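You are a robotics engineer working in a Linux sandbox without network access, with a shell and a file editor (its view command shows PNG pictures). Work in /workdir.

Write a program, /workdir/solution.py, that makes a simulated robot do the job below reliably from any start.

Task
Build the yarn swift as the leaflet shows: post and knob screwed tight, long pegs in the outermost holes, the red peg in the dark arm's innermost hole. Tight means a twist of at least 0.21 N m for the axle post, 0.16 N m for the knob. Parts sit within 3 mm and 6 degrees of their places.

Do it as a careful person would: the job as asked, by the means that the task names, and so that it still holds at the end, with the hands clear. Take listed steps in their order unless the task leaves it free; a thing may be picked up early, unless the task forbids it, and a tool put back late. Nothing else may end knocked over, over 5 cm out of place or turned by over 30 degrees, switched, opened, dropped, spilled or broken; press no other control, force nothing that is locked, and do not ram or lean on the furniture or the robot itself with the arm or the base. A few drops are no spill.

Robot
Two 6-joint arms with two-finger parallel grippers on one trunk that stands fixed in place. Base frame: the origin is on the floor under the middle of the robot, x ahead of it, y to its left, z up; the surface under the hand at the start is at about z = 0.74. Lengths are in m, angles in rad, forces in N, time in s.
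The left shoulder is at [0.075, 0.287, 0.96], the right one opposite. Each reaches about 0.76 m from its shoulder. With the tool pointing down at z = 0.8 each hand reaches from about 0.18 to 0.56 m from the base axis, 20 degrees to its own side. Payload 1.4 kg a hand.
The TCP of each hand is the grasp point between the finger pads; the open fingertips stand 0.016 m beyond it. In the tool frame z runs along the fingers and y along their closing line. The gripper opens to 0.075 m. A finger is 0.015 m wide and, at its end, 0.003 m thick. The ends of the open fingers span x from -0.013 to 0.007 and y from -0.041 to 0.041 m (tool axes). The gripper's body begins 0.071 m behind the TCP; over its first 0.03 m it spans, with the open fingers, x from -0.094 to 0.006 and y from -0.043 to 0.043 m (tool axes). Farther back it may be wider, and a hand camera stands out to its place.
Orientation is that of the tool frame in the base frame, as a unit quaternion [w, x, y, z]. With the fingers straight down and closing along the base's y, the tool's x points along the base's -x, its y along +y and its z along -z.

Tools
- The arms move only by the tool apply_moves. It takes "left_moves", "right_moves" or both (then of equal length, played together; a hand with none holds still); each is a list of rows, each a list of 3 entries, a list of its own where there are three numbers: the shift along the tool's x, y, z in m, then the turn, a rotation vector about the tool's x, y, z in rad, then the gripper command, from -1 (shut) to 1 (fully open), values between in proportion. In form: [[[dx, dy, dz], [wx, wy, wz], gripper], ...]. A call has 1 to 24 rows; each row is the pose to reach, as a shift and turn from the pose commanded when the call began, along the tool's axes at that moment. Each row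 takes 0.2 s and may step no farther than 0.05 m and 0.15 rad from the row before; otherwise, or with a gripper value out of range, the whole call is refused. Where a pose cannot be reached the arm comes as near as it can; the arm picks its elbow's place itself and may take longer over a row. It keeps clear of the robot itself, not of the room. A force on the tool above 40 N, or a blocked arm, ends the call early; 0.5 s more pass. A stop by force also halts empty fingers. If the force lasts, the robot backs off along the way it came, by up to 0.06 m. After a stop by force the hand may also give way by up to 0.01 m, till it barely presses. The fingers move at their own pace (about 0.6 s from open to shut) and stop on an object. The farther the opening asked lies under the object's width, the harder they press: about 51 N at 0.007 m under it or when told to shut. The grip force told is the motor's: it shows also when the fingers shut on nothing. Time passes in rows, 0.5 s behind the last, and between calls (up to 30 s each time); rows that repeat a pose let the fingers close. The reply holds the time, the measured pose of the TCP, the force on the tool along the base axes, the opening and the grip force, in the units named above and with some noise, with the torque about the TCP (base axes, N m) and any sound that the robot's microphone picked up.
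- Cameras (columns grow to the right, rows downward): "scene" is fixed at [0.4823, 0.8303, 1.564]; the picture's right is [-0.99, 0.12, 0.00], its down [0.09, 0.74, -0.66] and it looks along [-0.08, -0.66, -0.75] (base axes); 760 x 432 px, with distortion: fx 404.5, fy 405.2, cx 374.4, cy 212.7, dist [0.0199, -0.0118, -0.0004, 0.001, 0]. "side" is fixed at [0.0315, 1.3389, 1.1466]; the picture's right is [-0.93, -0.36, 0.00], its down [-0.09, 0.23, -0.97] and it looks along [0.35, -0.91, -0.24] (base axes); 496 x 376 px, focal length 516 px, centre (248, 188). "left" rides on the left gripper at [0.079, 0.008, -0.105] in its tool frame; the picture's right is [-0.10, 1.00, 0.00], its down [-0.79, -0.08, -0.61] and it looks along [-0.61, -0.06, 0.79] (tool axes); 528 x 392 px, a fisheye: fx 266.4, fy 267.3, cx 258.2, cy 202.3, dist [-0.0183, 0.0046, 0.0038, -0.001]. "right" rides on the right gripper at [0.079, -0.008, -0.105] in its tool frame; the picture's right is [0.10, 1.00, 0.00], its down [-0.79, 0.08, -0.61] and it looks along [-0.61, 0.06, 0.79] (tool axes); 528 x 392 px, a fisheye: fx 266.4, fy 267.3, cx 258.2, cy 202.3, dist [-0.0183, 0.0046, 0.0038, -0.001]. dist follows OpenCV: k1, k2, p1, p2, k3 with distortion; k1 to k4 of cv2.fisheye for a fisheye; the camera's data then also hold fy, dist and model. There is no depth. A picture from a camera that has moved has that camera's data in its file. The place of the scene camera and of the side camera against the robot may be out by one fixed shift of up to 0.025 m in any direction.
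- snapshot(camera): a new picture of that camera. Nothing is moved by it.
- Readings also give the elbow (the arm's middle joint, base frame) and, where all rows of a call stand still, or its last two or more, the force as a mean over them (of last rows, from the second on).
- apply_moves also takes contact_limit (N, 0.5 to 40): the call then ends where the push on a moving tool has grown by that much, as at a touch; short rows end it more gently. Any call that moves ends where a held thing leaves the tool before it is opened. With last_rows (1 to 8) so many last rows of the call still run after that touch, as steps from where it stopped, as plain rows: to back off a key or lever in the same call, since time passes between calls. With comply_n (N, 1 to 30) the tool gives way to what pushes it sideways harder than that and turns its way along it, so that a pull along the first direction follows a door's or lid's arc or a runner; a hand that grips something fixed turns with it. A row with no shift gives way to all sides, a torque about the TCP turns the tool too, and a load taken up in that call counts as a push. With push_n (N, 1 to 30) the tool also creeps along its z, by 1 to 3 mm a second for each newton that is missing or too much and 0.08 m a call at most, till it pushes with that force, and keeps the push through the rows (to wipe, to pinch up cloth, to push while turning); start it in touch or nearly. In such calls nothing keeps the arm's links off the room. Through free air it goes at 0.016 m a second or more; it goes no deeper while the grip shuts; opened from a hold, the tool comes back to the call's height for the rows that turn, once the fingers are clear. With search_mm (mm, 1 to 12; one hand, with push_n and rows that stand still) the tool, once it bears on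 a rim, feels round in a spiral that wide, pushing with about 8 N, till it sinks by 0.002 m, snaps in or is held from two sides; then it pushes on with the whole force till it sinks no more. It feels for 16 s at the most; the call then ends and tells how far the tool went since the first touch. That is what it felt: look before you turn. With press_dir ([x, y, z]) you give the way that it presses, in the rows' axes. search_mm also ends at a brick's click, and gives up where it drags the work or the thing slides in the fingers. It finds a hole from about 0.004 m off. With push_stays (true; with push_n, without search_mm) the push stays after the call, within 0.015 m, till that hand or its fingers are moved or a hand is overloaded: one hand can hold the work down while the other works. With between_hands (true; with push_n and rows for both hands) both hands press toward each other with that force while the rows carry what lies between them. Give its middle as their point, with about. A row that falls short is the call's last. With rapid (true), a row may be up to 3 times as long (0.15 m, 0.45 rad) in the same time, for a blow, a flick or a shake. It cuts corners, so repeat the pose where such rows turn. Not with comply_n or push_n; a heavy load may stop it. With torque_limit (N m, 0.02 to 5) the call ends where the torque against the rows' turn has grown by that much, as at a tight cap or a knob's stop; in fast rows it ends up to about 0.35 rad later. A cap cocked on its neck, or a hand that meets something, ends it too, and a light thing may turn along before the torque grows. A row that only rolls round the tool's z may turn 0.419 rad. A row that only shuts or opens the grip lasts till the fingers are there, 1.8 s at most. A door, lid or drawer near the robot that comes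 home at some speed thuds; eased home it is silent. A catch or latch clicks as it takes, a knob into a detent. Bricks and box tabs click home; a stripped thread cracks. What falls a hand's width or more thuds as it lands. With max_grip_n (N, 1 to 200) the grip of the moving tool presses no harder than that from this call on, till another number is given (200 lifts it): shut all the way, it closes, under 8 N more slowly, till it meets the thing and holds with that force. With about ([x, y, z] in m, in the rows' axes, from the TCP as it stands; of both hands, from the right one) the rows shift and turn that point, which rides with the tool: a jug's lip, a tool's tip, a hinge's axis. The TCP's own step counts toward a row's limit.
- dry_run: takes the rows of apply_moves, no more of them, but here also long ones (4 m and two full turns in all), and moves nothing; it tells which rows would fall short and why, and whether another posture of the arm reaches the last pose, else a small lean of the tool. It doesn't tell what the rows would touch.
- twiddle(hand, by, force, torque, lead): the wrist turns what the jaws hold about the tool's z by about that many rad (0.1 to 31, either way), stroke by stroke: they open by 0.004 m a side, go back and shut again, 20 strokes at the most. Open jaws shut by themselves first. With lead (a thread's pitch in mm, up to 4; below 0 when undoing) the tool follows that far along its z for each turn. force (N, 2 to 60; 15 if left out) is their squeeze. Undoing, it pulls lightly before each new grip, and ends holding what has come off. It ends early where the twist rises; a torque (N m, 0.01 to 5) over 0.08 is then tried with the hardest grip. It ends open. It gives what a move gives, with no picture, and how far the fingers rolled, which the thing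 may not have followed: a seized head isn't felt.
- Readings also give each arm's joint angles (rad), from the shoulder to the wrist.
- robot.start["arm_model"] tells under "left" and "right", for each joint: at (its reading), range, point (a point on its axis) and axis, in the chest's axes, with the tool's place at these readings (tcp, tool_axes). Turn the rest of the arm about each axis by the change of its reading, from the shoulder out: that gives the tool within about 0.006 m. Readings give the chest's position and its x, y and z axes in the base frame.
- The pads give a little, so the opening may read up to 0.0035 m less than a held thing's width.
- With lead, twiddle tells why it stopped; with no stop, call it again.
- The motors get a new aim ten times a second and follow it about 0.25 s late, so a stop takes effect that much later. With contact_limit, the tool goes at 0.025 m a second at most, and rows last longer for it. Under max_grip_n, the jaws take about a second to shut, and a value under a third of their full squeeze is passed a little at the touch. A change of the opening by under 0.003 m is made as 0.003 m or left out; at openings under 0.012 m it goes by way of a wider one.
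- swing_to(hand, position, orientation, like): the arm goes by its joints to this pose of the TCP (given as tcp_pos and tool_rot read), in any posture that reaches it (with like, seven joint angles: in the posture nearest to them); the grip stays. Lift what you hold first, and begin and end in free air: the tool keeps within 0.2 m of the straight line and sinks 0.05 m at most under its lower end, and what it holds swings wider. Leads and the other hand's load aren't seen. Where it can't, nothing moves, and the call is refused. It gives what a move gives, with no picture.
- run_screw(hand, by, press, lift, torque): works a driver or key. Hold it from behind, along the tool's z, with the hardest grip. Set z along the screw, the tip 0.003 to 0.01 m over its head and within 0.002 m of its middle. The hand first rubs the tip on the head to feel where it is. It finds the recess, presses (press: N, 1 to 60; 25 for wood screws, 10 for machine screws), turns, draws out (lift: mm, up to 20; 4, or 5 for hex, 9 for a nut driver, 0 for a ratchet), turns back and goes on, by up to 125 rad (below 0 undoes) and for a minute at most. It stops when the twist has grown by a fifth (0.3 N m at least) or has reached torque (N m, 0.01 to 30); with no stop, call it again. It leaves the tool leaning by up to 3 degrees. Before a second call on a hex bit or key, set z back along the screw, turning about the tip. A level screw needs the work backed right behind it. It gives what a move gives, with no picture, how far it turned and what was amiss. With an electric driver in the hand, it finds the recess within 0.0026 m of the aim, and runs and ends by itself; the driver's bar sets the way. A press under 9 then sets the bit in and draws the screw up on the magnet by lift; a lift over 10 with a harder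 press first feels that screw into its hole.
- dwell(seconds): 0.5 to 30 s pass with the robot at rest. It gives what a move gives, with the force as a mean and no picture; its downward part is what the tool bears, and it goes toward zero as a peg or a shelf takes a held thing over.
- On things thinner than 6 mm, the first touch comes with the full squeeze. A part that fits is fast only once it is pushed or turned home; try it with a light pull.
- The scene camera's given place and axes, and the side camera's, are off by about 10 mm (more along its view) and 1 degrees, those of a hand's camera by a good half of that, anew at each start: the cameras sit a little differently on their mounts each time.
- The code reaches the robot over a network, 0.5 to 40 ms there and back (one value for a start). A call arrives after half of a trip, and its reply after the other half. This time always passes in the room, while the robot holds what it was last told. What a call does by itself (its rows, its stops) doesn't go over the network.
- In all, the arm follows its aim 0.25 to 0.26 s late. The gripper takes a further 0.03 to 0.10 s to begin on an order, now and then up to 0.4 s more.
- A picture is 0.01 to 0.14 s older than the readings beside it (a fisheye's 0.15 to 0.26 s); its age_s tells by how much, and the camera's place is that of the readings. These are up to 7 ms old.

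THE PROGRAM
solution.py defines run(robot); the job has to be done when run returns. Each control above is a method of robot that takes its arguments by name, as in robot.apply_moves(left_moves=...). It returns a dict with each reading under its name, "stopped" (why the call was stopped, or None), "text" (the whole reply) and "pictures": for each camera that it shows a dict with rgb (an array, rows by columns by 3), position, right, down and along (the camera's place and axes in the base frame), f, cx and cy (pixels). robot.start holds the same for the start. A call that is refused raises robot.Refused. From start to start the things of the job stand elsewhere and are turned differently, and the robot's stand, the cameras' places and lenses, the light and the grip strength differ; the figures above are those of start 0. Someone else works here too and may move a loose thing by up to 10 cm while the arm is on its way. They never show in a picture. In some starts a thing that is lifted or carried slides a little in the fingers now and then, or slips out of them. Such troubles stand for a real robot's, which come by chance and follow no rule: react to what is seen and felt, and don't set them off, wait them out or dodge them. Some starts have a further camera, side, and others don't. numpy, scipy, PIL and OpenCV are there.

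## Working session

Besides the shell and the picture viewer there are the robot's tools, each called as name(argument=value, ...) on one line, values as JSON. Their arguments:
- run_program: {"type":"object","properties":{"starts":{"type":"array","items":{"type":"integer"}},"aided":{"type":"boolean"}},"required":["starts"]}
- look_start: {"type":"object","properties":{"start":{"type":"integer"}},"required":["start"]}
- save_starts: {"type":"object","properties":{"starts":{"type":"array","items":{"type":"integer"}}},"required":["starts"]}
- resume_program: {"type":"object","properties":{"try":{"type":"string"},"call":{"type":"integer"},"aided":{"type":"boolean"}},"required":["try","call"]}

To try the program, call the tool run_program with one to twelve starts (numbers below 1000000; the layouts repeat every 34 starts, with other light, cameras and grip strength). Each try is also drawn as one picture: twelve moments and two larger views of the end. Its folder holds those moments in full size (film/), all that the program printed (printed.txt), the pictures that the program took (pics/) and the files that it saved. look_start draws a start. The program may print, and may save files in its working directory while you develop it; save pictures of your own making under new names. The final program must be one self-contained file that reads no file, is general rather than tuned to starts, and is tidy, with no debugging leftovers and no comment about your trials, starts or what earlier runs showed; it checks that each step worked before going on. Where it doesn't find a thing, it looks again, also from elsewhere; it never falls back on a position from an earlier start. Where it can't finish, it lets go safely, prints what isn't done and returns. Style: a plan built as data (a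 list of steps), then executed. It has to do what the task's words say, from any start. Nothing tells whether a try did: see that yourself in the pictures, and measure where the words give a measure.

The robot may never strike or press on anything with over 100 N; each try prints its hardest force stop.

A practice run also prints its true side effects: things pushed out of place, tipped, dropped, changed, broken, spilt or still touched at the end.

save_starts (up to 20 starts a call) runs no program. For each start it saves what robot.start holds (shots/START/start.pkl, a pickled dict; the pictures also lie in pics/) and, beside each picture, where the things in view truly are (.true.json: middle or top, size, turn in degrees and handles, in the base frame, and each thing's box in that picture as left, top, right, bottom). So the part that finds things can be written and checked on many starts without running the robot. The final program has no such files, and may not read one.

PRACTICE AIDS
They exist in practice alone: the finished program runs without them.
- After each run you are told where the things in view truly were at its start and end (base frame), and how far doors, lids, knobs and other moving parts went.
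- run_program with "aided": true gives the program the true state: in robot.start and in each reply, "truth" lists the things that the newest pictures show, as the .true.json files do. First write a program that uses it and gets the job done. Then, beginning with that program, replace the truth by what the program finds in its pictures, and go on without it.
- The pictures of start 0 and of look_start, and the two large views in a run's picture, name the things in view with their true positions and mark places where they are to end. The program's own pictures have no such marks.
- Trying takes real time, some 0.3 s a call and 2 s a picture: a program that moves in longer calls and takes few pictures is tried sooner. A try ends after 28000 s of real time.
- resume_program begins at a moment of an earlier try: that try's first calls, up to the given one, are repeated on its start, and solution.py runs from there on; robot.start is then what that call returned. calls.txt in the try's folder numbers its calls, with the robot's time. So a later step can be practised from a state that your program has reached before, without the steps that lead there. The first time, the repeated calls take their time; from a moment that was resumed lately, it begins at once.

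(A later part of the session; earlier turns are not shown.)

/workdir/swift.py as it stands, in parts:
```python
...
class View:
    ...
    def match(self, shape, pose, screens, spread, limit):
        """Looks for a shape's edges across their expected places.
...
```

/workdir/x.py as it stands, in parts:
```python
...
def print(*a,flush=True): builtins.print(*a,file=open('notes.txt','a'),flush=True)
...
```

```bash
cd /workdir; cat > t34.py <<'E'
import glob,re,numpy as np
rows=[]
for f in sorted(glob.glob('runs/03[3-9]*/notes.txt')):
    for l in open(f):
        m=re.match(r'\[(\d+)\] press (\d+) \[(.*?)\] \[(.*?)\] (\S+)',l)
        if m:
            o=np.array(m[3].split(),float); rows.append((np.hypot(*o[:2]),f[5:-10],m[1],m[2],o[:3],m[4],m[5]))
d=np.array([r[0] for r in rows]); print(len(d),np.percentile(d,[50,90,97,99,99.5]))
for r in rows:
    if r[0]>4.5: print(*r[1:])
E
python3 t34.py
```

```text
1453 [ 6.58559033 13.62563512 17.45958122 23.5666514  28.86503959]
033_start23 506 11 [-14.9  -8.4  -1.3] 0.9 0.5 7.  1.982
033_start23 507 11 [-7.6 -4.1 -5. ] -0.8  0.5 12.8 0.705
033_start23 508 11 [-6.3 -3.4 -5.2] -0.7 -0.5 13.2 0.631
033_start23 509 17 [-4.9 -2.9 -9.1] -0.1  0.4 17.8 -0.864
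033_start23 510 17 [ -4.8  -2.8 -10.6] -0.8 -0.2 19.2 -1.904
033_start23 549 11 [-16.2  -8.5   0.4] 1.6 1.1 8.4 4.471
033_start23 550 11 [-9.  -5.1 -3.2] -1.4 -0.9 11.9 1.724
033_start23 551 11 [-6.9 -3.5 -3.5] -1.4 -0.9 12.7 1.887
033_start23 552 17 [-5.2 -2.2 -6.9] -0.5 -0.4 19.4 1.899
033_start23 553 17 [-4.3 -1.9 -7.1] -1.4 -1.7 19.1 1.191
033_start23 591 11 [-6.8 -2.2 14.1] -0.6  0.7 10.3 18.802
033_start23 602 11 [-10.   -4.7   7. ]  0.3  0.8 10.1 11.668
033_start23 603 11 [-9.6 -4.  -2.9] -0.1  0.5 12.3 2.685
033_start23 604 11 [-5.  -1.4 -3.9] -0.4  0.  13.7 2.285
033_start23 646 11 [-6.6 -2.5 14.2]  0.7  0.9 11.  19.642
033_start23 657 11 [-14.5  -8.7  -2.1] 1.4 0.5 9.  2.246
033_start23 658 11 [-10.   -6.4  -6.1] -1.4 -1.1 13.  -0.737
033_start23 659 11 [-7.3 -4.7 -6.3] -0.5 -0.8 12.4 -0.881
033_start23 660 17 [-5.2 -3.9 -9.6] -1.8  0.4 19.2 -1.189
033_start23 661 17 [ -4.6  -3.9 -11.1]  0.  -1.6 18.7 -2.641
033_start23 662 17 [ -3.9  -3.4 -11.5] -1.1 -1.9 20.7 -2.465
033_start25 490 11 [-11.7  -4.8   5.9] 1.6 0.5 6.7 8.238
033_start25 491 11 [-11.1  -4.6  -2.3]  1.1  1.8 12.7 1.972
033_start25 492 11 [-8.6 -3.4 -3.7]  0.3  1.2 15.8 1.456
033_start25 493 11 [-7.3 -3.  -3.6] -0.6  0.  15.  1.019
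033_start25 494 17 [-8.4 -2.7 -5.7] -1.7 -0.8 20.  0.253
033_start25 495 17 [-7.4 -2.7 -5.9] -1.3  0.6 19.4 0.092
033_start25 531 11 [-7.1 -5.8  5.2] -1.   2.4  7.1 8.668
033_start25 532 11 [-6.6 -4.3 -2.7]  0.9  1.3 12.3 2.918
033_start25 533 11 [-5.8 -3.6 -3.4]  0.9 -0.3 13.  2.171
033_start25 534 17 [-5.3 -4.  -5.7] -1.9 -0.1 18.2 2.15
033_start25 535 17 [-5.1 -4.1 -5.7] -0.9  0.3 18.8 2.447
033_start25 571 11 [-13.5  -4.6   8. ] -0.6 -0.9  7.1 9.961
033_start25 572 11 [-13.6  -4.2  -1.9] 0.4 0.2 9.4 1.019
033_start25 573 11 [-11.9  -3.8  -3.2] -0.6  0.5 13.5 0.77
033_start25 574 11 [-10.3  -3.   -3.4] -0.1  0.1 13.6 0.723
033_start25 575 17 [-9.6 -2.6 -5.7] -1.2  0.1 18.6 -0.224
033_start25 576 17 [-9.2 -2.5 -6.4] -2.2 -1.9 19.1 -1.097
033_start25 613 11 [-15.   -4.6   4.1] 0.5 0.  6.  6.241
033_start25 614 11 [-13.   -3.8  -3.4] -0.7  1.1 12.6 0.734
033_start25 615 11 [-9.8 -2.7 -4.3] -0.5  1.3 12.8 0.066
033_start25 616 11 [-8.6 -2.3 -4.3] -0.7 -0.2 12.4 -0.109
033_start25 617 17 [-8.6 -1.9 -6.6] -0.6 -1.2 19.1 -0.157
033_start25 618 17 [-8.  -1.9 -7.1] -1.6 -0.6 19.7 -0.573
033_start25 647 11 [-2.6 -6.9 -1. ] 1.9 2.2 8.  2.82
033_start25 648 11 [-1.8 -5.3 -1.5] -0.4  0.4 13.9 3.881
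033_start25 649 17 [-4.  -7.  -3.7] -0.1 -1.7 18.3 2.934
033_start25 650 17 [-3.8 -6.9 -3.9] -1.8 -1.8 19.3 2.813
033_start26 502 11 [-11.5  -0.1  11.6] -0.7 -0.3  8.1 14.201
033_start26 503 11 [-10.    0.7   9.9]  0.9  1.5 14.2 14.952
033_start26 504 11 [-9.8 -0.1  9.9] -0.6 -1.4 12.5 14.075
033_start26 505 17 [-11.2  -0.1   7.5]  0.1  1.3 18.8 13.922
033_start26 506 17 [-11.   -0.1   7. ]  0.5 -0.4 19.3 13.619
033_start26 512 11 [-14.5  -1.6   2.8] 0.1 0.3 5.6 4.7
033_start26 513 11 [-13.6  -0.5  -4.8]  1.   1.3 10.9 -0.942
033_start26 514 11 [-11.7   0.1  -5.7] -0.4  2.9 14.3 -0.925
033_start26 515 11 [-11.    0.2  -5.6]  0.3  1.  12.2 -1.443
033_start26 516 17 [-12.   -1.   -8.3] -1.4 -0.8 17.6 -2.652
033_start26 517 17 [-11.6  -0.8  -8.5] -0.1  0.4 19.1 -2.094
033_start26 554 11 [-13.8  -0.4   5.8] -0.2  0.2  6.4 7.873
033_start26 555 11 [-13.2   0.3  -4.2]  0.3  2.2 11.1 -0.415
033_start26 556 11 [-11.3   1.2  -5.3]  0.1  1.2 13.7 -0.63
033_start26 557 11 [-10.1   1.4  -5.5]  0.1  1.6 13.3 -0.914
033_start26 558 17 [-11.6   0.5  -7.7] -0.4 -0.7 17.7 -1.845
033_start26 559 17 [-11.5   0.7  -7.8]  0.4  0.4 18.8 -1.413
033_start26 597 11 [-9.6  0.8 14.1] 0.9 1.6 9.1 17.456
033_start26 598 11 [-7.6 -0.1 12.9] -0.3  1.1 12.8 17.242
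033_start26 599 11 [-7.3  0.1 12.6] -0.1  0.7 13.1 17.145
033_start26 600 17 [-8.5 -0.4 10.1] -0.3 -0.8 17.4 16.015
033_start26 601 17 [-8.4 -0.3  9.8] -0.4  1.  19.  16.242
033_start26 607 11 [-13.3  -1.1   7.1] 1.1 1.5 6.7 9.527
033_start26 608 11 [-12.7  -0.8  -4. ] 0.3 1.5 9.1 -0.92
033_start26 609 11 [-11.4  -0.1  -5.1] -1.  -0.1 12.4 -1.182
033_start26 610 11 [-10.7   0.2  -5.3] -0.4  1.2 12.8 -1.037
033_start26 611 17 [-11.7  -0.6  -7.6]  0.7  0.4 18.2 -1.396
033_start26 612 17 [-11.5  -0.4  -7.9]  1.   0.1 20.1 -0.993
033_start26 650 11 [-13.1  -0.9   7.9] 1.2 2.3 9.6 11.463
033_start26 651 11 [-12.3   0.    1.9] -2.1 -1.4 10.7 5.125
033_start26 652 11 [-11.7   0.2  -1.5] -0.3  0.5 11.6 2.49
033_start26 653 11 [-11.5   0.5  -3.9] -0.4  0.  11.6 0.022
033_start26 654 11 [-11.1   0.5  -4.6] -0.3  1.1 12.5 -0.316
033_start26 655 17 [-12.1  -0.4  -7.1] -1.2  0.3 17.4 -1.408
033_start26 656 17 [-11.9  -0.3  -7.4] -0.6  0.3 17.7 -1.439
033_start26 690 17 [-5.2 -1.5 -4.6] -0.8 -1.  18.5 2.032
033_start26 691 17 [-5.3 -1.4 -5.2] -2.5 -0.6 20.4 1.64
033_start29 503 17 [-4.8  0.9 -5.4] -0.8  0.2 17.6 0.296
033_start29 540 17 [-3.8  3.4 -6.6] -0.7  0.6 17.  -0.489
033_start29 541 17 [-3.6  3.2 -6.8] -0.5  0.4 17.3 -0.521
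033_start29 564 11 [-6.1 -3.4 12.9] 0.  0.2 4.1 13.395
033_start29 565 11 [-5.9 -3.8  6.5]  0.3 -0.1  7.7 7.339
033_start29 566 11 [-5.6 -4.   0.7] -0.1  0.   8.9 1.59
033_start29 567 11 [-4.3 -3.8 -0.3] -0.8  0.1 11.5 0.877
033_start29 568 11 [-3.7 -3.6 -0.5] -0.8  0.1 12.7 0.818
033_start29 569 17 [-3.4 -3.4 -2. ] -1.4  0.6 17.9 -0.222
033_start29 570 17 [-3.1 -3.4 -2.4] -1.3 -0.3 20.  -0.435
033_start29 606 11 [-15.3  -9.    0.4] 0.6 1.6 7.5 3.606
033_start29 607 11 [-11.9  -7.3  -2.9] -0.3 -0.5 14.9 2.838
033_start29 608 11 [-10.4  -6.5  -3.2]  0.3 -0.8 14.7 2.547
033_start29 609 17 [-10.5  -7.1  -5.8] -0.2 -0.7 17.7 1.101
033_start29 610 17 [-10.1  -6.9  -5.9] -1.6 -0.6 19.5 1.461
033_start30 589 11 [-16.6 -10.9   7.4]  0.  -0.3  8.2 11.435
033_start30 590 11 [-15.4 -11.3  -3.2]  0.3  0.5 12.1 2.96
033_start30 591 11 [-13.1  -9.2  -4.4] -1.6 -0.5 13.5 1.942
033_start30 592 11 [-11.8  -8.2  -4.4] -0.9  0.  12.7 1.873
033_start30 593 17 [-11.9  -6.9  -8.1] -1.6  0.4 18.7 1.066
033_start30 594 17 [-12.3  -6.9  -9.8] -1.1 -0.1 19.5 -0.145
033_start30 595 17 [-12.1  -6.9 -10.3] -1.3 -0.4 19.3 -0.86
033_start30 633 11 [-11.1  -5.6  13.6]  1.2  0.  11.3 19.606
033_start30 634 11 [-8.9 -4.8 12.2]  0.6  1.2 12.9 19.115
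033_start30 635 11 [-7.9 -4.3 12.2]  0.4  1.6 12.6 19.019
033_start30 636 17 [-10.2  -4.2   8.4] -0.6 -1.2 18.3 17.453
033_start30 637 17 [-10.8  -4.5   6.5] -0.7  1.  18.6 15.959
033_start30 638 17 [-10.5  -4.3   6. ] -0.7 -0.1 19.7 15.891
033_start30 645 11 [-10.   -4.7  13.5] 0.3 0.1 9.7 18.318
033_start30 646 11 [-8.8 -4.3 12.2]  0.1  0.9 12.6 18.581
033_start30 647 11 [-8.3 -4.2 12.2] -0.3  0.1 11.5 17.881
033_start30 648 17 [-10.   -3.6   8.7] -0.5 -0.5 18.5 17.705
033_start30 649 17 [-10.1  -3.8   7.4] -0.9 -0.1 19.4 16.751
033_start30 650 17 [-9.6 -3.8  7.1] -0.3  0.2 19.  16.452
033_start30 657 11 [-9.8 -3.8 14.4]  0.6  0.6 10.5 19.513
033_start30 658 11 [-8.4 -4.3 12.6] -1.6  0.1 12.  17.878
033_start30 659 11 [-7.9 -3.8 12.8] -1.7 -0.4 11.5 17.86
033_start30 660 17 [-9.9 -3.8  8.5] -0.4  0.2 18.9 17.358
033_start30 661 17 [-9.5 -3.5  7.7] -0.6  0.8 18.9 16.556
033_start30 662 17 [-8.6 -2.9  7.7] -1.2  0.4 18.9 16.401
033_start30 669 11 [-16.2  -7.7   7.5]  0.4 -0.4  8.5 11.292
033_start30 670 11 [-16.5  -8.1  -2.9] -0.1  0.3 11.  1.935
033_start30 671 11 [-12.9  -6.2  -4. ] -0.3  0.  12.3 1.368
033_start30 672 11 [-12.   -5.5  -4.5] -0.3 -0.3 12.9 1.139
033_start30 673 17 [-12.2  -5.3  -7.5]  0.1 -0.7 18.4 0.64
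033_start30 674 17 [-12.5  -5.6  -9.2] -0.7  0.2 18.9 -0.898
033_start30 675 17 [-12.4  -5.5  -9.8] -1.2 -0.7 19.4 -1.46
033_start30 713 11 [-14.1  -6.8  12.9] -2.5 -1.4  9.8 17.175
033_start30 714 11 [-8.9 -4.  11.7] -0.1  0.3 12.9 18.624
033_start30 715 11 [-8.5 -3.5 11.7]  0.3  0.3 12.5 18.484
033_start30 716 17 [-10.4  -4.    6.8]  0.6 -0.1 19.  17.033
033_start30 717 17 [-9.6 -3.6  5.3]  0.6  0.6 18.5 15.444
033_start30 718 17 [-8.6 -2.9  5.3] -0.7  0.1 19.4 15.528
033_start30 725 11 [-12.8  -6.6  13. ]  0.5  0.9 11.4 18.934
033_start30 726 11 [-10.   -5.8  11.9] -0.1  0.3 12.5 18.196
033_start30 727 11 [-8.6 -5.2 11.9] -0.2  0.1 13.  18.41
033_start30 728 17 [-10.3  -4.6   8.2]  0.2 -0.6 18.4 17.409
033_start30 729 17 [-9.3 -4.6  7.7] -0.8 -1.5 19.7 17.2
033_start30 736 11 [-13.3  -5.9  12.9]  0.8  0.1 10.4 18.002
033_start30 737 11 [-7.5 -5.7 11.1]  1.  -0.1 13.4 17.88
033_start30 738 11 [-6.6 -5.4 10.8]  0.4  0.6 12.1 16.897
033_start30 739 17 [-4.8 -5.8  6. ]  1.7  0.2 16.5 14.511
033_start30 740 17 [-1.4 -6.   2.8]  2.6 -0.3 16.9 11.757
033_start30 741 17 [ 0.9 -6.7  0.4]  2.3  0.1 16.8 9.37
033_start30 742 17 [-106.5  -70.3  -92.8] -0.1  0.5 -0.1 -92.797
033_start30 749 11 [-25.7   8.1 -10.3]  0.   1.3 -0.6 -10.489
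033_start30 791 11 [ 0.4 -8.8  9.2] 1.7 1.7 7.5 12.027
033_start30 792 11 [ 1.2 -7.7  4.6]  0.5  0.1 10.8 8.265
033_start30 793 11 [ 1.1 -7.2  0.4]  1.   0.  11.3 4.159
033_start30 794 11 [ 1.3 -7.  -3.2]  0.7  0.1 11.6 0.654
033_start30 795 11 [ 0.5 -6.  -3.7] -0.5  0.5 13.  0.814
033_start30 796 17 [-1.2 -7.4 -5.9] -1.6  0.  18.8 0.39
033_start30 797 17 [-1.4 -6.8 -6.1] -0.1 -1.3 20.  0.368
033_start30 837 11 [-0.3 -4.7  3.1] 1.2 2.2 7.2 6.297
033_start30 840 17 [-0.7 -4.8 -3.9] -1.1  0.6 18.8 3.191
033_start30 841 17 [-0.9 -4.9 -4.2] -0.4  0.9 18.4 2.818
033_start32 512 17 [ 3.5 -3.7 -3.6] -1.   0.2 14.5 2.187
033_start32 513 17 [ 3.6 -3.1 -4.3] -2.6 -0.4 19.1 3.187
033_start32 553 17 [ 5.4 -3.4 16.1] -1.4 -0.3 18.6 23.624
033_start32 554 17 [ 5.5 -3.1 15.9] -0.6 -1.7 19.1 23.432
033_start32 560 11 [ 0.1 -4.5  9.7] -1.1  1.   8.3 13.128
033_start32 564 17 [ 2.5 -4.1 -1.9]  0.5 -0.7 18.9 5.631
033_start32 565 17 [ 2.6 -4.2 -2.2]  0.8 -1.8 19.8 5.442
033_start32 601 11 [-10.7   0.3   9.3] 0.8 1.1 8.9 12.972
033_start32 602 11 [-9.5  0.6  2. ] 1.  0.8 9.6 5.995
033_start32 603 11 [-8.   0.5 -1.5] -0.5 -1.  12.  3.195
033_start32 604 11 [-6.6  0.6 -1.7] -1.3  0.9 13.2 3.288
033_start32 605 17 [-5.9 -0.2 -3.4] -0.4  0.7 18.2 3.844
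033_start32 606 17 [-5.2  0.  -3.7] -0.1 -0.8 20.2 4.38
033_start32 647 11 [ 4.1 -2.1 16. ]  0.6  1.3 11.9 21.071
033_start32 648 17 [ 6.8 -2.7 14.4] -0.8 -0.6 18.7 21.855
033_start32 649 17 [ 6.9 -2.4 14.4] -0.9  0.2 16.6 21.22
033_start32 656 11 [ 4.  -3.1 16.6]  0.2 -0.1 12.7 21.706
033_start32 657 17 [ 5.8 -3.2 14.5]  0.1 -1.1 19.3 22.111
033_start32 658 17 [ 6.3 -3.  14.2] -0.5 -1.2 19.1 21.741
033_start32 664 11 [ 1.3 -4.4  8.1] 0.8 1.7 8.5 11.759
033_start32 667 17 [ 3.2 -3.9 -2.2] -0.1  0.3 18.4 5.295
033_start32 668 17 [ 3.3 -3.6 -2.2] -0.9 -0.7 18.8 5.245
033_start32 703 23 [-2.8 -4.5 -6.3] -1.3 -1.1 24.7 5.464
033_start32 704 23 [-2.4 -4.4 -6.9] -0.5 -2.1 26.6 5.868
033_start73 561 11 [-12.5  -4.1   5.7] 0.4 0.7 6.2 7.733
033_start73 562 11 [-12.8  -4.1  -3. ]  0.6  1.5 10.7 0.485
033_start73 563 11 [-11.2  -3.5  -3.8] -0.3  0.6 13.7 0.422
033_start73 564 17 [-10.7  -3.5  -6.2] -0.7  0.2 19.3 -0.349
033_start73 565 17 [-10.   -3.   -6.3] -1.6 -0.9 19.4 -0.687
033_start73 601 11 [-7.2 -0.4 14.8] 0.6 0.  9.9 18.078
033_start73 602 11 [-6.4 -0.4 13.8]  0.2  0.4 12.7 17.927
033_start73 603 11 [-5.8 -0.4 13.8]  0.2  1.  13.6 18.219
033_start73 604 17 [-7.8 -1.6 11.5] -2.5 -2.1 18.  16.577
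033_start73 605 17 [-7.6 -1.5 11.5] -0.2 -0.6 17.2 16.863
033_start73 611 11 [-10.7  -2.8   9. ] -1.   0.6  6.9 10.954
033_start73 612 11 [-10.1  -3.    1.9] 0.6 0.3 9.9 5.059
033_start73 613 11 [-9.8 -2.8 -2. ] -0.1  0.2 10.4 1.149
033_start73 614 11 [-9.8 -2.6 -3.7] -0.2 -0.8 13.3 0.246
033_start73 615 11 [-9.2 -2.5 -4. ] -0.2  0.5 14.1 0.369
033_start73 616 17 [-10.   -2.2  -6. ] -0.3 -0.3 19.  -0.207
033_start73 617 17 [-9.4 -2.3 -6.4] -0.2  0.2 19.2 -0.466
033_start73 654 11 [-14.4  -4.    2.4] 0.8 1.8 6.1 4.498
033_start73 655 11 [-13.5  -3.4  -2.8]  0.3  0.5 13.9 1.474
033_start73 656 11 [-11.7  -2.8  -3.2] -0.8  0.5 14.2 1.068
033_start73 657 17 [-11.8  -3.4  -5.3] -1.8 -1.8 18.9 0.022
033_start73 658 17 [-11.1  -3.   -5.6] -1.1 -2.  19.3 -0.044
033_start73 695 11 [-6.3 -3.8 15.2] 1.6 0.1 9.6 18.711
033_start73 696 11 [-5.4 -3.6 13.9]  0.4 -0.1 13.4 18.541
033_start73 697 11 [-5.1 -3.5 14. ] -0.2 -0.2 13.  18.414
033_start73 698 17 [-7.1 -3.8 11.6] -0.8 -1.  18.  17.399
033_start73 699 17 [-6.8 -3.7 11.2]  1.  -0.4 18.4 17.595
033_start73 705 11 [-12.9  -4.4   4.2] 0.3 0.8 6.6 6.423
033_start73 706 11 [-13.4  -4.2  -4. ]  0.4 -0.5 10.5 -0.624
033_start73 707 11 [-11.7  -4.   -5.1] -1.1  0.4 14.3 -0.647
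033_start73 708 11 [-10.4  -3.3  -4.9] -0.1  0.9 14.2 -0.243
033_start73 709 17 [-11.4  -3.6  -7.6] -0.2 -0.8 20.3 -1.193
033_start73 710 17 [-11.   -3.4  -7.9] -0.4 -1.  20.1 -1.577
033_start77 633 11 [-5.2 -1.8 11.1] -0.1  0.6  6.3 12.107
033_start77 634 11 [-5.7 -2.4  1.9] 0.2 0.  7.3 3.073
033_start77 635 11 [-4.9 -2.3  0.2]  0.4  0.8 12.7 2.329
033_start77 636 11 [-4.7 -2.1 -0.2]  1.   1.  14.2 2.218
033_start77 637 17 [-4.9 -2.7 -2. ]  0.8  0.6 19.1 1.125
033_start77 638 17 [-4.9 -2.6 -2.1]  0.2  0.9 21.3 1.33
033_start77 659 11 [-7.2  2.7  8.7] -1.6  0.6  6.  10.291
033_start77 660 11 [-7.4  3.  -1. ]  0.6 -0.4  8.9 1.969
033_start77 661 11 [-6.6  2.3 -3. ]  1.  -0.6 14.  1.665
033_start77 662 11 [-6.5  2.1 -3.2]  2.3 -0.6 15.6 2.135
033_start77 663 17 [-8.1  4.  -5.7] -0.8  0.6 19.6 0.36
033_start77 664 17 [-8.1  3.5 -5.9]  1.1 -0.1 19.5 0.437
033_start77 692 17 [-4.7 -1.8 -7.2]  1.3 -0.4 18.  0.311
033_start77 693 17 [-4.7 -1.4 -7.6]  0.3 -0.5 18.4 -0.136
033_start77 731 11 [ 3.8 -2.6 15.6]  0.6 -0.3 10.4 19.856
033_start77 732 17 [ 6.  -3.3 13.4] -0.4 -0.7 16.6 20.172
033_start77 733 17 [ 6.2 -3.2 13.2] -0.7 -1.  17.9 20.477
033_start77 739 11 [ 2.4 -4.3 14.7] -0.2  0.2  9.5 18.565
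033_start77 740 11 [ 2.9 -4.1 13.8]  0.2 -0.8 11.8 18.475
033_start77 741 11 [ 3.  -3.8 13.9] -0.8  0.2 11.8 18.856
033_start77 742 17 [ 4.7 -4.1 12.6] -0.8 -1.  17.1 19.477
033_start77 743 17 [ 5.3 -4.1 12.4] -0.5 -0.8 18.9 20.101
033_start77 751 17 [ 5.7 -3.4 12.5]  0.6  0.1 18.7 20.342
033_start77 752 17 [ 6.3 -3.7 12.2]  1.3 -0.2 19.6 20.297
033_start77 758 11 [-0.3 -4.7  5.5] 3.4 3.1 6.3 8.717
033_start77 761 17 [ 2.1 -4.5 -4.2] -0.8  0.  17.1 2.792
033_start77 762 17 [ 2.3 -4.5 -4.5]  0.  -0.8 20.1 3.581
033_start83 574 11 [ 3.8 -7.7  4.7] 2.3 2.8 5.3 6.733
033_start83 575 11 [ 4.5 -7.3 -4.6] 1.2 1.1 9.8 -1.537
033_start83 576 11 [ 3.2 -5.  -5.6]  0.9  0.  13.  -1.804
033_start83 577 11 [ 3.2 -5.  -5.5] -0.1  0.2 12.4 -1.854
033_start83 578 17 [ 1.8 -6.  -8.1] -0.8 -0.8 17.9 -3.075
033_start83 579 17 [ 2.2 -5.5 -8.3] -1.  -1.5 19.7 -2.873
033_start83 625 11 [-4.8  0.3 15.4]  0.4  3.  10.5 18.367
033_start83 643 11 [-4.7 -0.9 11. ] 0.  0.2 7.3 12.872
033_start83 644 11 [-4.7  0.6  5.9] 0.2 1.1 9.  8.395
033_start83 645 11 [-4.5  0.9  2.5] -0.2  1.   9.3 4.962
033_start83 646 11 [-4.4  1.2  0.2] -0.3  0.1 10.6 2.949
033_start83 648 17 [-4.6  0.1 -2.1] -0.3 -0.7 18.3 2.538
< truncated lines 259-747 >
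...39_start125 681 11 [-15.1  -8.3   0.6] 0.7 1.4 6.3 3.604
039_start125 682 11 [-9.5 -5.6 -3.2] -1.1 -0.8 12.1 1.9
039_start125 683 11 [-7.3 -3.7 -3.6] -1.4  1.2 15.4 3.27
039_start125 684 17 [-6.1 -4.5 -7. ] -0.1  0.  18.4 1.425
039_start125 685 17 [-6.5 -4.8 -8. ] -0.7 -0.6 18.2 0.131
039_start125 686 17 [-5.5 -4.  -7.4] -0.6 -0.5 19.5 1.344
039_start125 724 11 [-4.7 -4.3 15.3] -1.8 -1.8 10.  19.39
039_start125 735 11 [-6.3 -3.2 13.9]  0.1  1.5 11.6 19.417
039_start125 748 11 [-12.9  -6.5   6.6] -0.3  0.1  8.9 10.353
039_start125 749 11 [-12.8  -6.6  -4. ] -1.5 -0.1 11.2 0.485
039_start125 750 11 [-8.7 -4.5 -4.8] -1.1 -0.7 13.5 0.808
039_start125 751 11 [-6.3 -3.  -5. ] -0.3  0.2 14.2 1.325
039_start125 752 17 [-5.  -2.4 -7.8] -1.4 -2.2 17.9 -0.322
039_start125 753 17 [-5.1 -2.9 -8.8] -0.6 -1.  19.1 -0.467
039_start125 754 17 [-4.9 -2.3 -9.2] -0.9 -0.7 19.4 -0.716
039_start127 630 11 [-6.7 -6.6  0.4] -2.   1.8  5.7 3.05
039_start127 631 11 [-5.6 -4.7 -2.3]  0.3  0.3 11.8 2.835
039_start127 632 11 [-5.  -4.5 -2.7]  0.1  0.  12.7 2.779
039_start127 633 17 [-4.8 -4.8 -5. ]  0.   0.1 18.3 2.911
039_start127 634 17 [-4.5 -4.6 -5.2] -0.7 -1.2 18.5 2.547
039_start127 670 11 [-9.7 -3.4  9.8] -1.  -1.1  5.9 11.36
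039_start127 671 11 [-8.4 -2.7  4.9] -0.1  1.  11.3 8.455
039_start127 672 11 [-8.2 -2.6  2.5]  1.1  1.5 13.  6.777
039_start127 673 11 [-7.7 -2.1  1.6]  1.9  0.4 13.1 5.979
039_start127 674 11 [-7.7 -2.1  1.5] -0.6  0.1 11.5 4.949
039_start127 675 17 [-9.9 -2.5 -4.8]  0.4 -0.1 17.3 0.572
039_start127 676 17 [-9.9 -2.2 -5.5] -2.2 -2.4 18.6 -0.413
039_start127 713 11 [-5.6  0.4 16.8] 1.5 0.5 9.4 20.119
039_start127 714 11 [-5.1  0.3 16. ]  1.1  0.1 11.8 19.997
039_start127 715 11 [-4.7  0.5 15.9]  1.1  1.3 12.9 20.403
039_start127 716 17 [-6.7 -0.2 13.4]  0.4  0.2 18.5 19.413
039_start127 717 17 [-6.4  0.  13.1] -0.5  0.  19.1 19.178
039_start127 723 11 [-11.3  -4.    9.7] 1.2 0.  7.2 12.198
039_start127 724 11 [-11.9  -3.8  -0.3] -0.1  1.9  9.8 2.95
039_start127 725 11 [-11.3  -3.2  -1.8]  0.2 -0.6 13.9 2.582
039_start127 726 11 [-10.9  -2.8  -1.9]  0.  -0.6 15.7 3.034
039_start127 727 17 [-12.4  -2.6  -4. ] -0.2 -0.6 19.2 2.031
039_start127 728 17 [-11.9  -2.3  -4.1] -0.8  0.3 19.  1.804
039_start127 766 11 [-9.4 -1.2 14.2] -0.4 -2.7  7.6 16.716
039_start127 767 11 [-7.6 -0.5 13.2]  0.8  0.5 12.9 17.974
039_start127 768 11 [-7.4 -0.4 13.3]  0.2  0.  12.2 17.632
039_start127 769 17 [-8.4 -0.6 10.7] -0.3  0.1 17.5 16.844
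039_start127 770 17 [-8.  -0.2 10.6] -0.4 -0.2 19.3 17.307
039_start127 776 11 [-16.2  -3.6   0.9]  1.9 -0.2  4.9 2.98
039_start127 777 11 [-14.2  -3.6  -4.4] -0.9  0.6 12.4 -0.295
039_start127 778 11 [-12.4  -3.1  -4.9] -1.  -0.3 14.  -0.292
039_start127 779 17 [-11.8  -3.1  -7.3] -1.2 -0.4 19.3 -0.82
039_start127 780 17 [-10.9  -2.2  -7.3] -0.6 -1.2 18.5 -0.99
039_start127 814 17 [-4.1  3.4 -2.5] -1.4 -0.5 19.4 3.079
039_start127 815 17 [-4.2  3.2 -2.7] -1.  -0.7 20.8 3.427
039_start128 477 11 [-12.5  -3.9  11.2] -1.3 -1.5  7.4 13.369
039_start128 478 11 [-11.2  -2.8   9.8]  1.8  0.9 14.9 15.582
039_start128 479 11 [-10.9  -2.8   9.7]  1.3  0.9 13.5 14.884
039_start128 480 17 [-14.1  -3.5   7. ] -0.1 -0.9 19.2 13.646
039_start128 481 17 [-14.3  -4.    6.5]  0.   0.5 20.  13.672
039_start128 487 11 [-14.2  -2.8   6.6] 0.2 1.2 8.6 9.775
039_start128 488 11 [-13.3  -2.2   1.2]  0.2  1.3 11.4 5.395
039_start128 489 11 [-13.1  -2.2  -1.9]  0.5  1.5 11.7 2.524
039_start128 490 11 [-12.9  -2.   -4.8]  0.6  0.9 11.3 -0.56
039_start128 491 11 [-12.7  -1.8  -5.9]  0.   0.9 13.8 -0.93
039_start128 492 11 [-12.5  -1.7  -5.9] -0.5  0.5 13.2 -1.325
039_start128 493 17 [-14.9  -2.3  -8.6] -0.7 -0.3 17.7 -2.667
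039_start128 494 17 [-15.   -2.4  -9. ]  0.5 -0.2 18.1 -2.718
039_start128 533 11 [-3.4 -4.1 14.4] -0.4  0.9  8.8 18.614
039_start128 534 11 [-3.  -3.4 13.1]  1.2 -0.4 12.6 18.947
039_start128 536 17 [-4.6 -4.4 10.3] -0.2 -0.2 18.4 18.82
039_start128 537 17 [-4.7 -4.1  9.5]  1.4 -0.5 21.4 19.32
039_start128 538 17 [-4.7 -3.9  9.6]  1.3 -0.6 19.1 18.392
039_start128 544 11 [-4.3 -4.  13.5] -0.6  0.5 10.6 18.414
039_start128 545 11 [-3.8 -3.8 12.5] -0.3 -0.3 12.1 18.013
039_start128 546 11 [-3.8 -3.7 12.3]  1.6 -0.4 13.  18.253
039_start128 547 17 [-5.6 -4.8  9.8]  0.6  0.9 17.7 18.182
039_start128 548 17 [-5.6 -4.7  9.6] -0.3 -1.  19.  18.093
039_start128 554 11 [-6.3 -5.1  7.5] 0.1 1.4 7.9 11.316
039_start128 555 11 [-5.8 -4.1  3.2]  0.   0.8 11.7 8.71
039_start128 556 11 [-6.  -4.  -0.2]  0.1  1.4 10.3 4.809
039_start128 557 11 [-5.9 -3.6 -3.4] -0.3 -0.4 10.6 1.321
039_start128 558 11 [-5.8 -3.5 -4.2] -0.6 -0.8 11.8 1.022
039_start128 559 17 [-7.1 -4.2 -6.5]  0.1  0.  16.8 1.108
039_start128 560 17 [-6.5 -4.2 -6.9] -1.5  0.  19.8 2.011
039_start128 598 11 [-6.8 -1.3 17.3]  1.   1.2 10.9 21.762
039_start128 599 11 [-6.1 -0.9 16.6]  0.2  0.1 13.5 21.77
039_start128 600 17 [-9.3 -2.  13.9] -0.4  1.2 17.9 20.663
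039_start128 601 17 [-9.6 -2.1 13.1] -0.2  0.2 19.3 20.242
039_start128 602 17 [-9.9 -2.5 12.6]  0.4  0.3 18.6 19.622
039_start128 608 11 [-9.6 -3.3 15. ] -1.3 -0.3  9.7 18.172
039_start128 609 11 [-8.9 -2.9 14.3]  0.6  1.6 12.  19.006
039_start128 610 17 [-11.5  -3.7  11.2]  0.2 -0.4 17.2 17.406
039_start128 611 17 [-11.3  -3.8  11. ] -1.1  0.5 19.1 17.688
039_start128 617 11 [-8.7 -2.9 14. ] 0.1 0.9 9.5 17.537
039_start128 618 11 [-7.6 -2.9 13.3] -1.5 -1.  12.4 17.312
039_start128 619 17 [-10.   -3.1  10.6]  0.1 -0.4 18.  16.972
039_start128 620 17 [-10.6  -3.7   9.9]  0.1 -0.4 19.6 16.777
039_start128 626 11 [-13.5  -2.1   8.9] 0.3 2.2 8.2 12.041
039_start128 627 11 [-12.8  -1.4   4.3] -0.4  1.4 11.8 8.445
039_start128 628 11 [-12.6  -1.1   1.4]  0.2  1.1 11.8 5.593
039_start128 629 11 [-12.4  -0.9  -0.5]  0.4  1.  12.5 4.011
039_start128 630 11 [-12.   -0.7  -1.3]  0.3  0.3 12.6 3.143
039_start128 631 11 [-12.   -0.7  -1.4]  0.3  0.3 11.2 2.591
039_start128 632 17 [-15.2  -1.3  -6. ] -2.1 -0.9 17.3 -0.713
039_start128 633 17 [-14.6  -1.3  -6.6] -0.5  0.  19.7 0.002
039_start128 670 11 [-8.3  0.9 13.1]  0.8  1.6 10.8 18.034
039_start128 671 11 [-7.2  1.1 11.9]  0.3  1.3 13.8 18.111
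039_start128 672 11 [-6.5  1.3 11.7] -0.9  0.8 12.8 17.177
039_start128 673 17 [-8.2  1.   8.9]  0.2  1.2 18.1 16.899
039_start128 674 17 [-9.2 -0.1  7.5] -0.7  1.6 19.7 16.0
039_start128 675 17 [-8.3  0.7  8.3] -0.4  0.8 20.3 17.152
039_start128 681 11 [-20.1   0.2  -2.8] -1.3 -1.4  5.2 -0.974
039_start128 682 11 [-15.8   1.6  -5.2] -0.6  0.3 13.8 0.435
039_start128 683 11 [-13.9   1.6  -5.3] -1.4  1.3 12.8 -0.208
039_start128 684 17 [-13.8   1.4  -8.5] -1.4 -0.8 18.7 -0.883
039_start128 685 17 [-13.6   1.6  -8.6] -1.2 -0.6 18.2 -1.168
039_start128 719 17 [-5.8 -1.7 -4.3] -1.9  1.  20.  2.553
039_start128 720 17 [-6.4 -1.5 -5.2] -2.2  0.7 20.8 1.916
039_start128 721 17 [-6.8 -1.3 -5.6] -2.6  0.9 21.  1.389
039_start129 509 11 [-0.6  4.8 15.8] -0.1 -0.6  9.9 17.388
039_start129 510 11 [-1.1  4.5 14.9]  0.1  1.5 14.4 16.928
039_start129 512 17 [-1.4  4.4 13.4] -1.3  1.6 21.5 16.414
039_start129 513 17 [-1.3  4.4 13.4] -0.7  1.1 21.6 16.561
039_start129 518 11 [-0.6  4.8 11.9]  0.5 -0.7  6.5 13.017
039_start129 573 11 [-5.5  0.7  3.4] -0.8 -1.   5.4 5.378
039_start129 574 11 [-5.4 -0.7 -2.3]  2.9 -1.5 12.9 3.306
039_start129 575 11 [-4.9 -0.3 -3.2]  0.9 -0.4 13.6 2.234
039_start129 576 11 [-4.7 -0.4 -3.2]  0.   0.3 13.4 1.836
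039_start129 577 17 [-5.7  1.4 -5.3] -1.1 -0.5 18.  1.366
039_start129 578 17 [-5.7  1.4 -5.3]  0.   0.  19.8 2.152
039_start129 614 11 [-9.7 -4.4 16. ] -0.6 -0.4  9.7 19.672
039_start129 615 11 [-7.8 -3.8 15.2]  1.5  0.8 14.  21.156
039_start129 616 11 [-7.3 -3.5 15. ] -0.5  0.  13.  20.177
039_start129 617 17 [-8.8 -2.9 11.7] -1.6 -0.6 17.8 18.469
039_start129 618 17 [-7.4 -3.3 11.6] -0.1 -0.7 18.5 18.949
039_start129 625 11 [-18.6  -9.5   1.2]  1.  -0.1  6.5 3.762
039_start129 626 11 [-16.1  -7.6  -3.9] -0.9 -0.2 13.1 0.931
039_start129 627 11 [-14.   -6.2  -4.7] -0.3  0.1 14.9 0.987
039_start129 628 11 [-12.6  -5.1  -4.6]  0.3  0.  13.6 0.808
039_start129 629 17 [-12.5  -5.3  -7.5] -1.2 -1.6 19.2 -0.463
039_start129 630 17 [-11.9  -5.   -7.8]  1.1 -0.5 20.2 0.227
039_start130 559 11 [-11.6  -3.3   9.5] 2.1 2.4 9.3 13.12
039_start130 560 11 [-11.3  -2.8   1.5] -0.1  0.2 11.5 5.282
039_start130 561 11 [-11.   -2.2  -1.6] -0.1  0.3 11.7 2.316
039_start130 562 11 [-10.5  -2.2  -2.3]  0.2  0.  14.2 2.454
039_start130 563 17 [-12.6  -2.9  -5.1]  0.1  0.1 19.1 1.179
039_start130 564 17 [-12.8  -2.9  -5.6]  0.7  0.6 20.5 1.282
039_start130 610 11 [-4.4 -3.2 14. ] -1.   1.   9.4 18.363
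039_start130 611 11 [-3.3 -3.4 13.3]  0.2  0.4 13.6 19.463
039_start130 612 17 [-4.3 -5.2 10.5]  0.1 -1.8 20.8 19.337
039_start130 613 17 [-3.6 -6.   9.5]  1.4 -1.6 19.9 18.025
039_start130 614 17 [-3.3 -7.1  9.2]  0.4 -1.6 19.5 17.525
039_start130 620 11 [-2.9 -8.1 12.9]  1.3  0.6 10.  17.408
039_start130 621 11 [-2.8 -8.2 11.3]  2.3 -1.2 13.9 17.211
039_start130 622 11 [-2.5 -8.2 11.1]  0.  -2.1 14.6 17.012
039_start130 623 17 [ -0.6 -20.9   4.2]  1.9 -6.7 20.1 11.362
039_start130 624 17 [  2.6 -38.7  -6.8]  0.8 -8.5 19.1 -0.854
039_start130 625 17 [-22.5 -57.5 -61.5]  1.8 -2.8  6.6 -59.734
039_start130 816 11 [-3.4  3.7 14.1] -0.5  0.  10.6 17.75
039_start130 834 11 [-1.8  7.  12.6] -1.1 -0.8  7.6 17.256
039_start130 835 11 [-1.1  6.4 11.2] -0.2  0.4 12.2 18.454
039_start130 836 11 [-1.1  6.3 11.1] -0.1  0.6 11.8 17.998
039_start130 837 17 [-2.4  6.7  7.9]  1.1 -0.4 17.7 18.497
039_start130 838 17 [-2.3  6.2  7.6] -0.1  0.1 18.  18.271
039_start130 844 11 [-0.6  8.2 12.6]  0.9 -1.9  7.1 17.077
039_start130 845 11 [-1.3  6.7 11. ]  1.4  0.4 11.4 17.736
039_start130 846 11 [-1.5  6.5 10.9] -0.1  1.7 10.6 16.916
039_start130 847 17 [-2.   7.   7.9]  0.9 -0.3 16.9 17.919
039_start130 848 17 [-2.1  7.   7.6]  1.4  0.4 17.1 17.661
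039_start130 854 11 [-0.3  8.3 12.4] -0.4  0.4  7.7 16.878
039_start130 855 11 [-1.1  6.2 11. ]  1.4  1.  12.4 18.16
039_start130 856 11 [-1.1  6.1 11. ]  1.6  1.  11.9 17.927
039_start130 857 17 [-2.6  6.7  7.6] -0.5  0.4 16.8 17.423
039_start130 858 17 [-1.9  6.7  7. ] -1.8  0.5 18.1 17.542
039_start130 864 11 [-1.9  8.6 12.5] -0.9 -0.4  7.6 16.928
039_start130 865 11 [-2.5  7.1 11. ]  1.2  0.9 12.5 18.15
039_start130 866 11 [-2.8  6.9 11. ]  0.7  0.  11.7 17.841
039_start130 867 17 [-3.3  7.8  7.9]  0.7 -0.9 17.1 17.982
039_start130 868 17 [-2.9  7.6  7.4] -1.5 -0.4 17.5 17.673
039_start130 874 11 [-1.   7.3 12.6]  0.9 -1.   8.2 17.522
039_start130 875 11 [-1.3  6.4 10.9]  0.9  1.2 11.4 17.362
039_start130 876 11 [-1.5  6.3 10.9] -0.3  1.  11.2 17.285
039_start130 877 17 [-2.1  7.   7.7] -0.9 -0.1 17.3 17.752
039_start130 878 17 [-2.   6.7  7.4] -0.4  0.9 18.5 18.056
039_start130 884 11 [-0.9  9.  12. ] -0.8 -0.1  7.7 16.438
039_start130 885 11 [-0.7  8.3 10.8]  0.2  0.5 12.9 18.159
039_start130 886 11 [-0.8  8.1 10.6] -1.2  0.8 11.9 17.373
039_start130 887 17 [-2.2  8.   7.1]  0.7 -0.4 16.7 16.771
039_start130 888 17 [-2.   7.8  6.9]  1.   0.4 18.4 17.454
039_start130 894 11 [-1.6  7.2 13. ] -0.1  0.   8.5 17.842
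039_start130 895 11 [-2.2  6.6 11.3]  0.8 -1.  11.9 18.24
039_start130 896 11 [-2.4  6.2 11.1]  1.9 -0.2 11.2 17.544
039_start130 897 17 [-3.2  6.5  8. ]  0.  -0.1 17.6 18.063
039_start130 898 17 [-3.4  6.2  7.5] -0.4  0.6 18.2 17.876
039_start130 904 11 [ 1.3  5.4 12.1] 1.3 0.  8.1 16.755
039_start130 905 11 [ 1.2  5.4 10.3] -1.9  1.2 11.7 16.794
039_start130 906 11 [ 0.4  4.6 10.4] -1.4  1.1 10.5 16.256
039_start130 907 17 [-0.3  5.4  7.7] -1.7  0.2 16.9 17.255
039_start130 908 17 [-0.1  5.4  7.4] -0.4  1.4 16.9 16.84
039_start130 914 11 [-0.3  9.3 13.2] -1.  -0.1  7.8 17.588
039_start130 915 11 [-0.6  8.5 11.8] -0.2  0.3 10.3 17.542
039_start130 916 11 [-0.8  8.3 11.5] -0.8  0.4 11.4 17.876
039_start130 917 17 [-1.6  8.8  8.5]  0.8 -0.1 18.1 18.619
039_start130 918 17 [-2.7  8.4  7.5] -0.5  0.4 17.5 17.253
039_start130 919 17 [-2.8  8.6  7. ]  0.6  0.1 17.4 16.704
039_start130 925 11 [-0.1  8.9 -1.4]  0.2 -1.7  5.4 1.859
039_start130 926 11 [-2.2  6.3 -4.7]  0.6  1.  10.2 0.785
039_start130 927 11 [-2.4  6.2 -5. ] -0.3  1.3 10.7 0.671
039_start130 928 17 [ -3.5  15.3 -25.5] -0.1  0.9 12.3 -19.113
039_start130 1027 11 [-5.1  2.5 12.2] -1.   1.1  9.5 17.517
039_start130 1036 11 [-4.8  2.5 12.4] -0.3 -0.1  9.8 17.627
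039_start130 1037 11 [-3.8  3.1 11.3]  0.2  1.  11.6 17.665
039_start130 1056 11 [-5.8  2.8 12.4] 0.5 0.  8.3 16.631
039_start130 1057 11 [-4.7  2.5 11.5]  0.4 -1.6 12.8 17.799
039_start130 1058 11 [-4.4  2.7 11.4]  0.7 -1.3 12.6 17.667
039_start130 1059 17 [-4.1  3.1  8.3]  0.1  1.9 18.3 17.769
039_start130 1060 17 [-4.   2.9  8. ] -1.3 -0.5 18.7 17.258
039_start130 1084 11 [-8.9  1.1 -2.8] 0.3 0.3 6.8 0.659
039_start130 1126 11 [-10.1   0.7  13.4] 0.3 2.2 9.6 16.751
039_start130 1127 11 [-8.4  1.1 11.8]  0.6  1.8 14.5 16.852
039_start130 1128 11 [-8.3  1.2 11.8] -0.4 -0.1 13.5 16.318
039_start130 1129 17 [-9.2  0.7  9.1] -1.7  0.  16.4 14.324
039_start130 1130 17 [-8.9  0.5  8.6] -0.7  0.1 20.1 15.296
039_start130 1136 11 [-12.8  -2.1   6. ] 0.2 0.3 7.3 8.44
039_start130 1137 11 [-11.9  -1.9  -4.3] -0.6  1.7  9.7 -1.183
039_start130 1138 11 [-10.3  -1.1  -5.9]  0.   1.  14.3 -1.145
039_start130 1139 11 [-9.7 -0.9 -6.2]  0.  -0.7 13.8 -1.555
039_start130 1140 17 [-10.4  -1.1  -8.5]  0.7  0.5 19.1 -2.045
039_start130 1141 17 [-10.2  -1.1  -9.1]  0.4  1.  20.2 -2.31
039_start130 1179 11 [-8.3 -2.6 14. ] 0.  0.8 9.3 17.066
039_start130 1180 11 [-7.3 -2.6 12.8]  0.   0.4 12.3 16.841
039_start130 1181 11 [-6.9 -2.4 12.6]  0.3  0.4 13.8 17.208
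039_start130 1182 17 [-8.9 -3.3 10.1]  0.7  0.2 18.8 16.384
039_start130 1183 17 [-9.2 -3.9  9. ]  0.1  0.9 19.5 15.403
039_start130 1184 17 [-8.4 -3.6  9.6] -0.2  0.4 19.8 16.02
039_start130 1190 11 [-16.4  -4.3   2. ] 0.5 0.6 4.  3.269
039_start130 1191 11 [-14.6  -3.3  -3.6] -1.   0.8 11.9 -0.156
039_start130 1192 11 [-13.7  -3.3  -4.3] -0.4  1.6 14.4 0.182
039_start130 1193 17 [-15.3  -4.2  -7.5] -0.1  1.  19.4 -1.639
039_start130 1194 17 [-14.7  -4.1  -8.1] -0.4  0.3 20.7 -1.907
039_start130 1229 17 [-9.1 -0.6 -0.8]  2.3 -0.5  8.1 0.708
039_start130 1230 17 [-7.8 -0.9 -2.1]  0.4 -1.5 17.2 0.596
039_start130 1231 17 [-7.6 -0.7 -2.5]  0.4 -1.1 19.1 0.518
039_start130 1232 17 [-7.6 -0.7 -2.4] -0.1 -0.8 20.2 0.682
039_start131 526 11 [-5.4  2.6  4.1] 0.9 1.  4.6 5.78
039_start131 527 11 [-5.2  2.5 -0.7]  2.2 -0.3 13.1 3.831
039_start131 528 11 [-4.8  2.5 -1.2]  1.6 -0.9 14.  3.569
039_start131 529 17 [-6.2  1.2 -3.5] -0.6  0.7 17.9 2.101
039_start131 530 17 [-5.7  1.  -3.6]  0.5 -0.6 19.3 2.608
039_start131 582 11 [-4.1 -2.6 12.8] 0.  0.  5.2 13.275
039_start131 623 11 [ 0.1  5.3 13.4]  0.3 -1.   8.3 17.288
039_start131 626 17 [-1.5  5.   8.8] -0.2  0.7 17.9 16.551
039_start131 627 17 [-1.2  5.1  8.6] -1.9  1.  19.3 16.581
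039_start131 634 11 [-0.8  5.1  4.1]  1.  -2.3  6.2 7.393
039_start131 638 17 [-3.3  4.8 -9.1] -0.2  0.2 18.9 -0.929
039_start131 639 17 [-3.3  4.8 -9.2] -0.1  0.1 20.  -0.555
```

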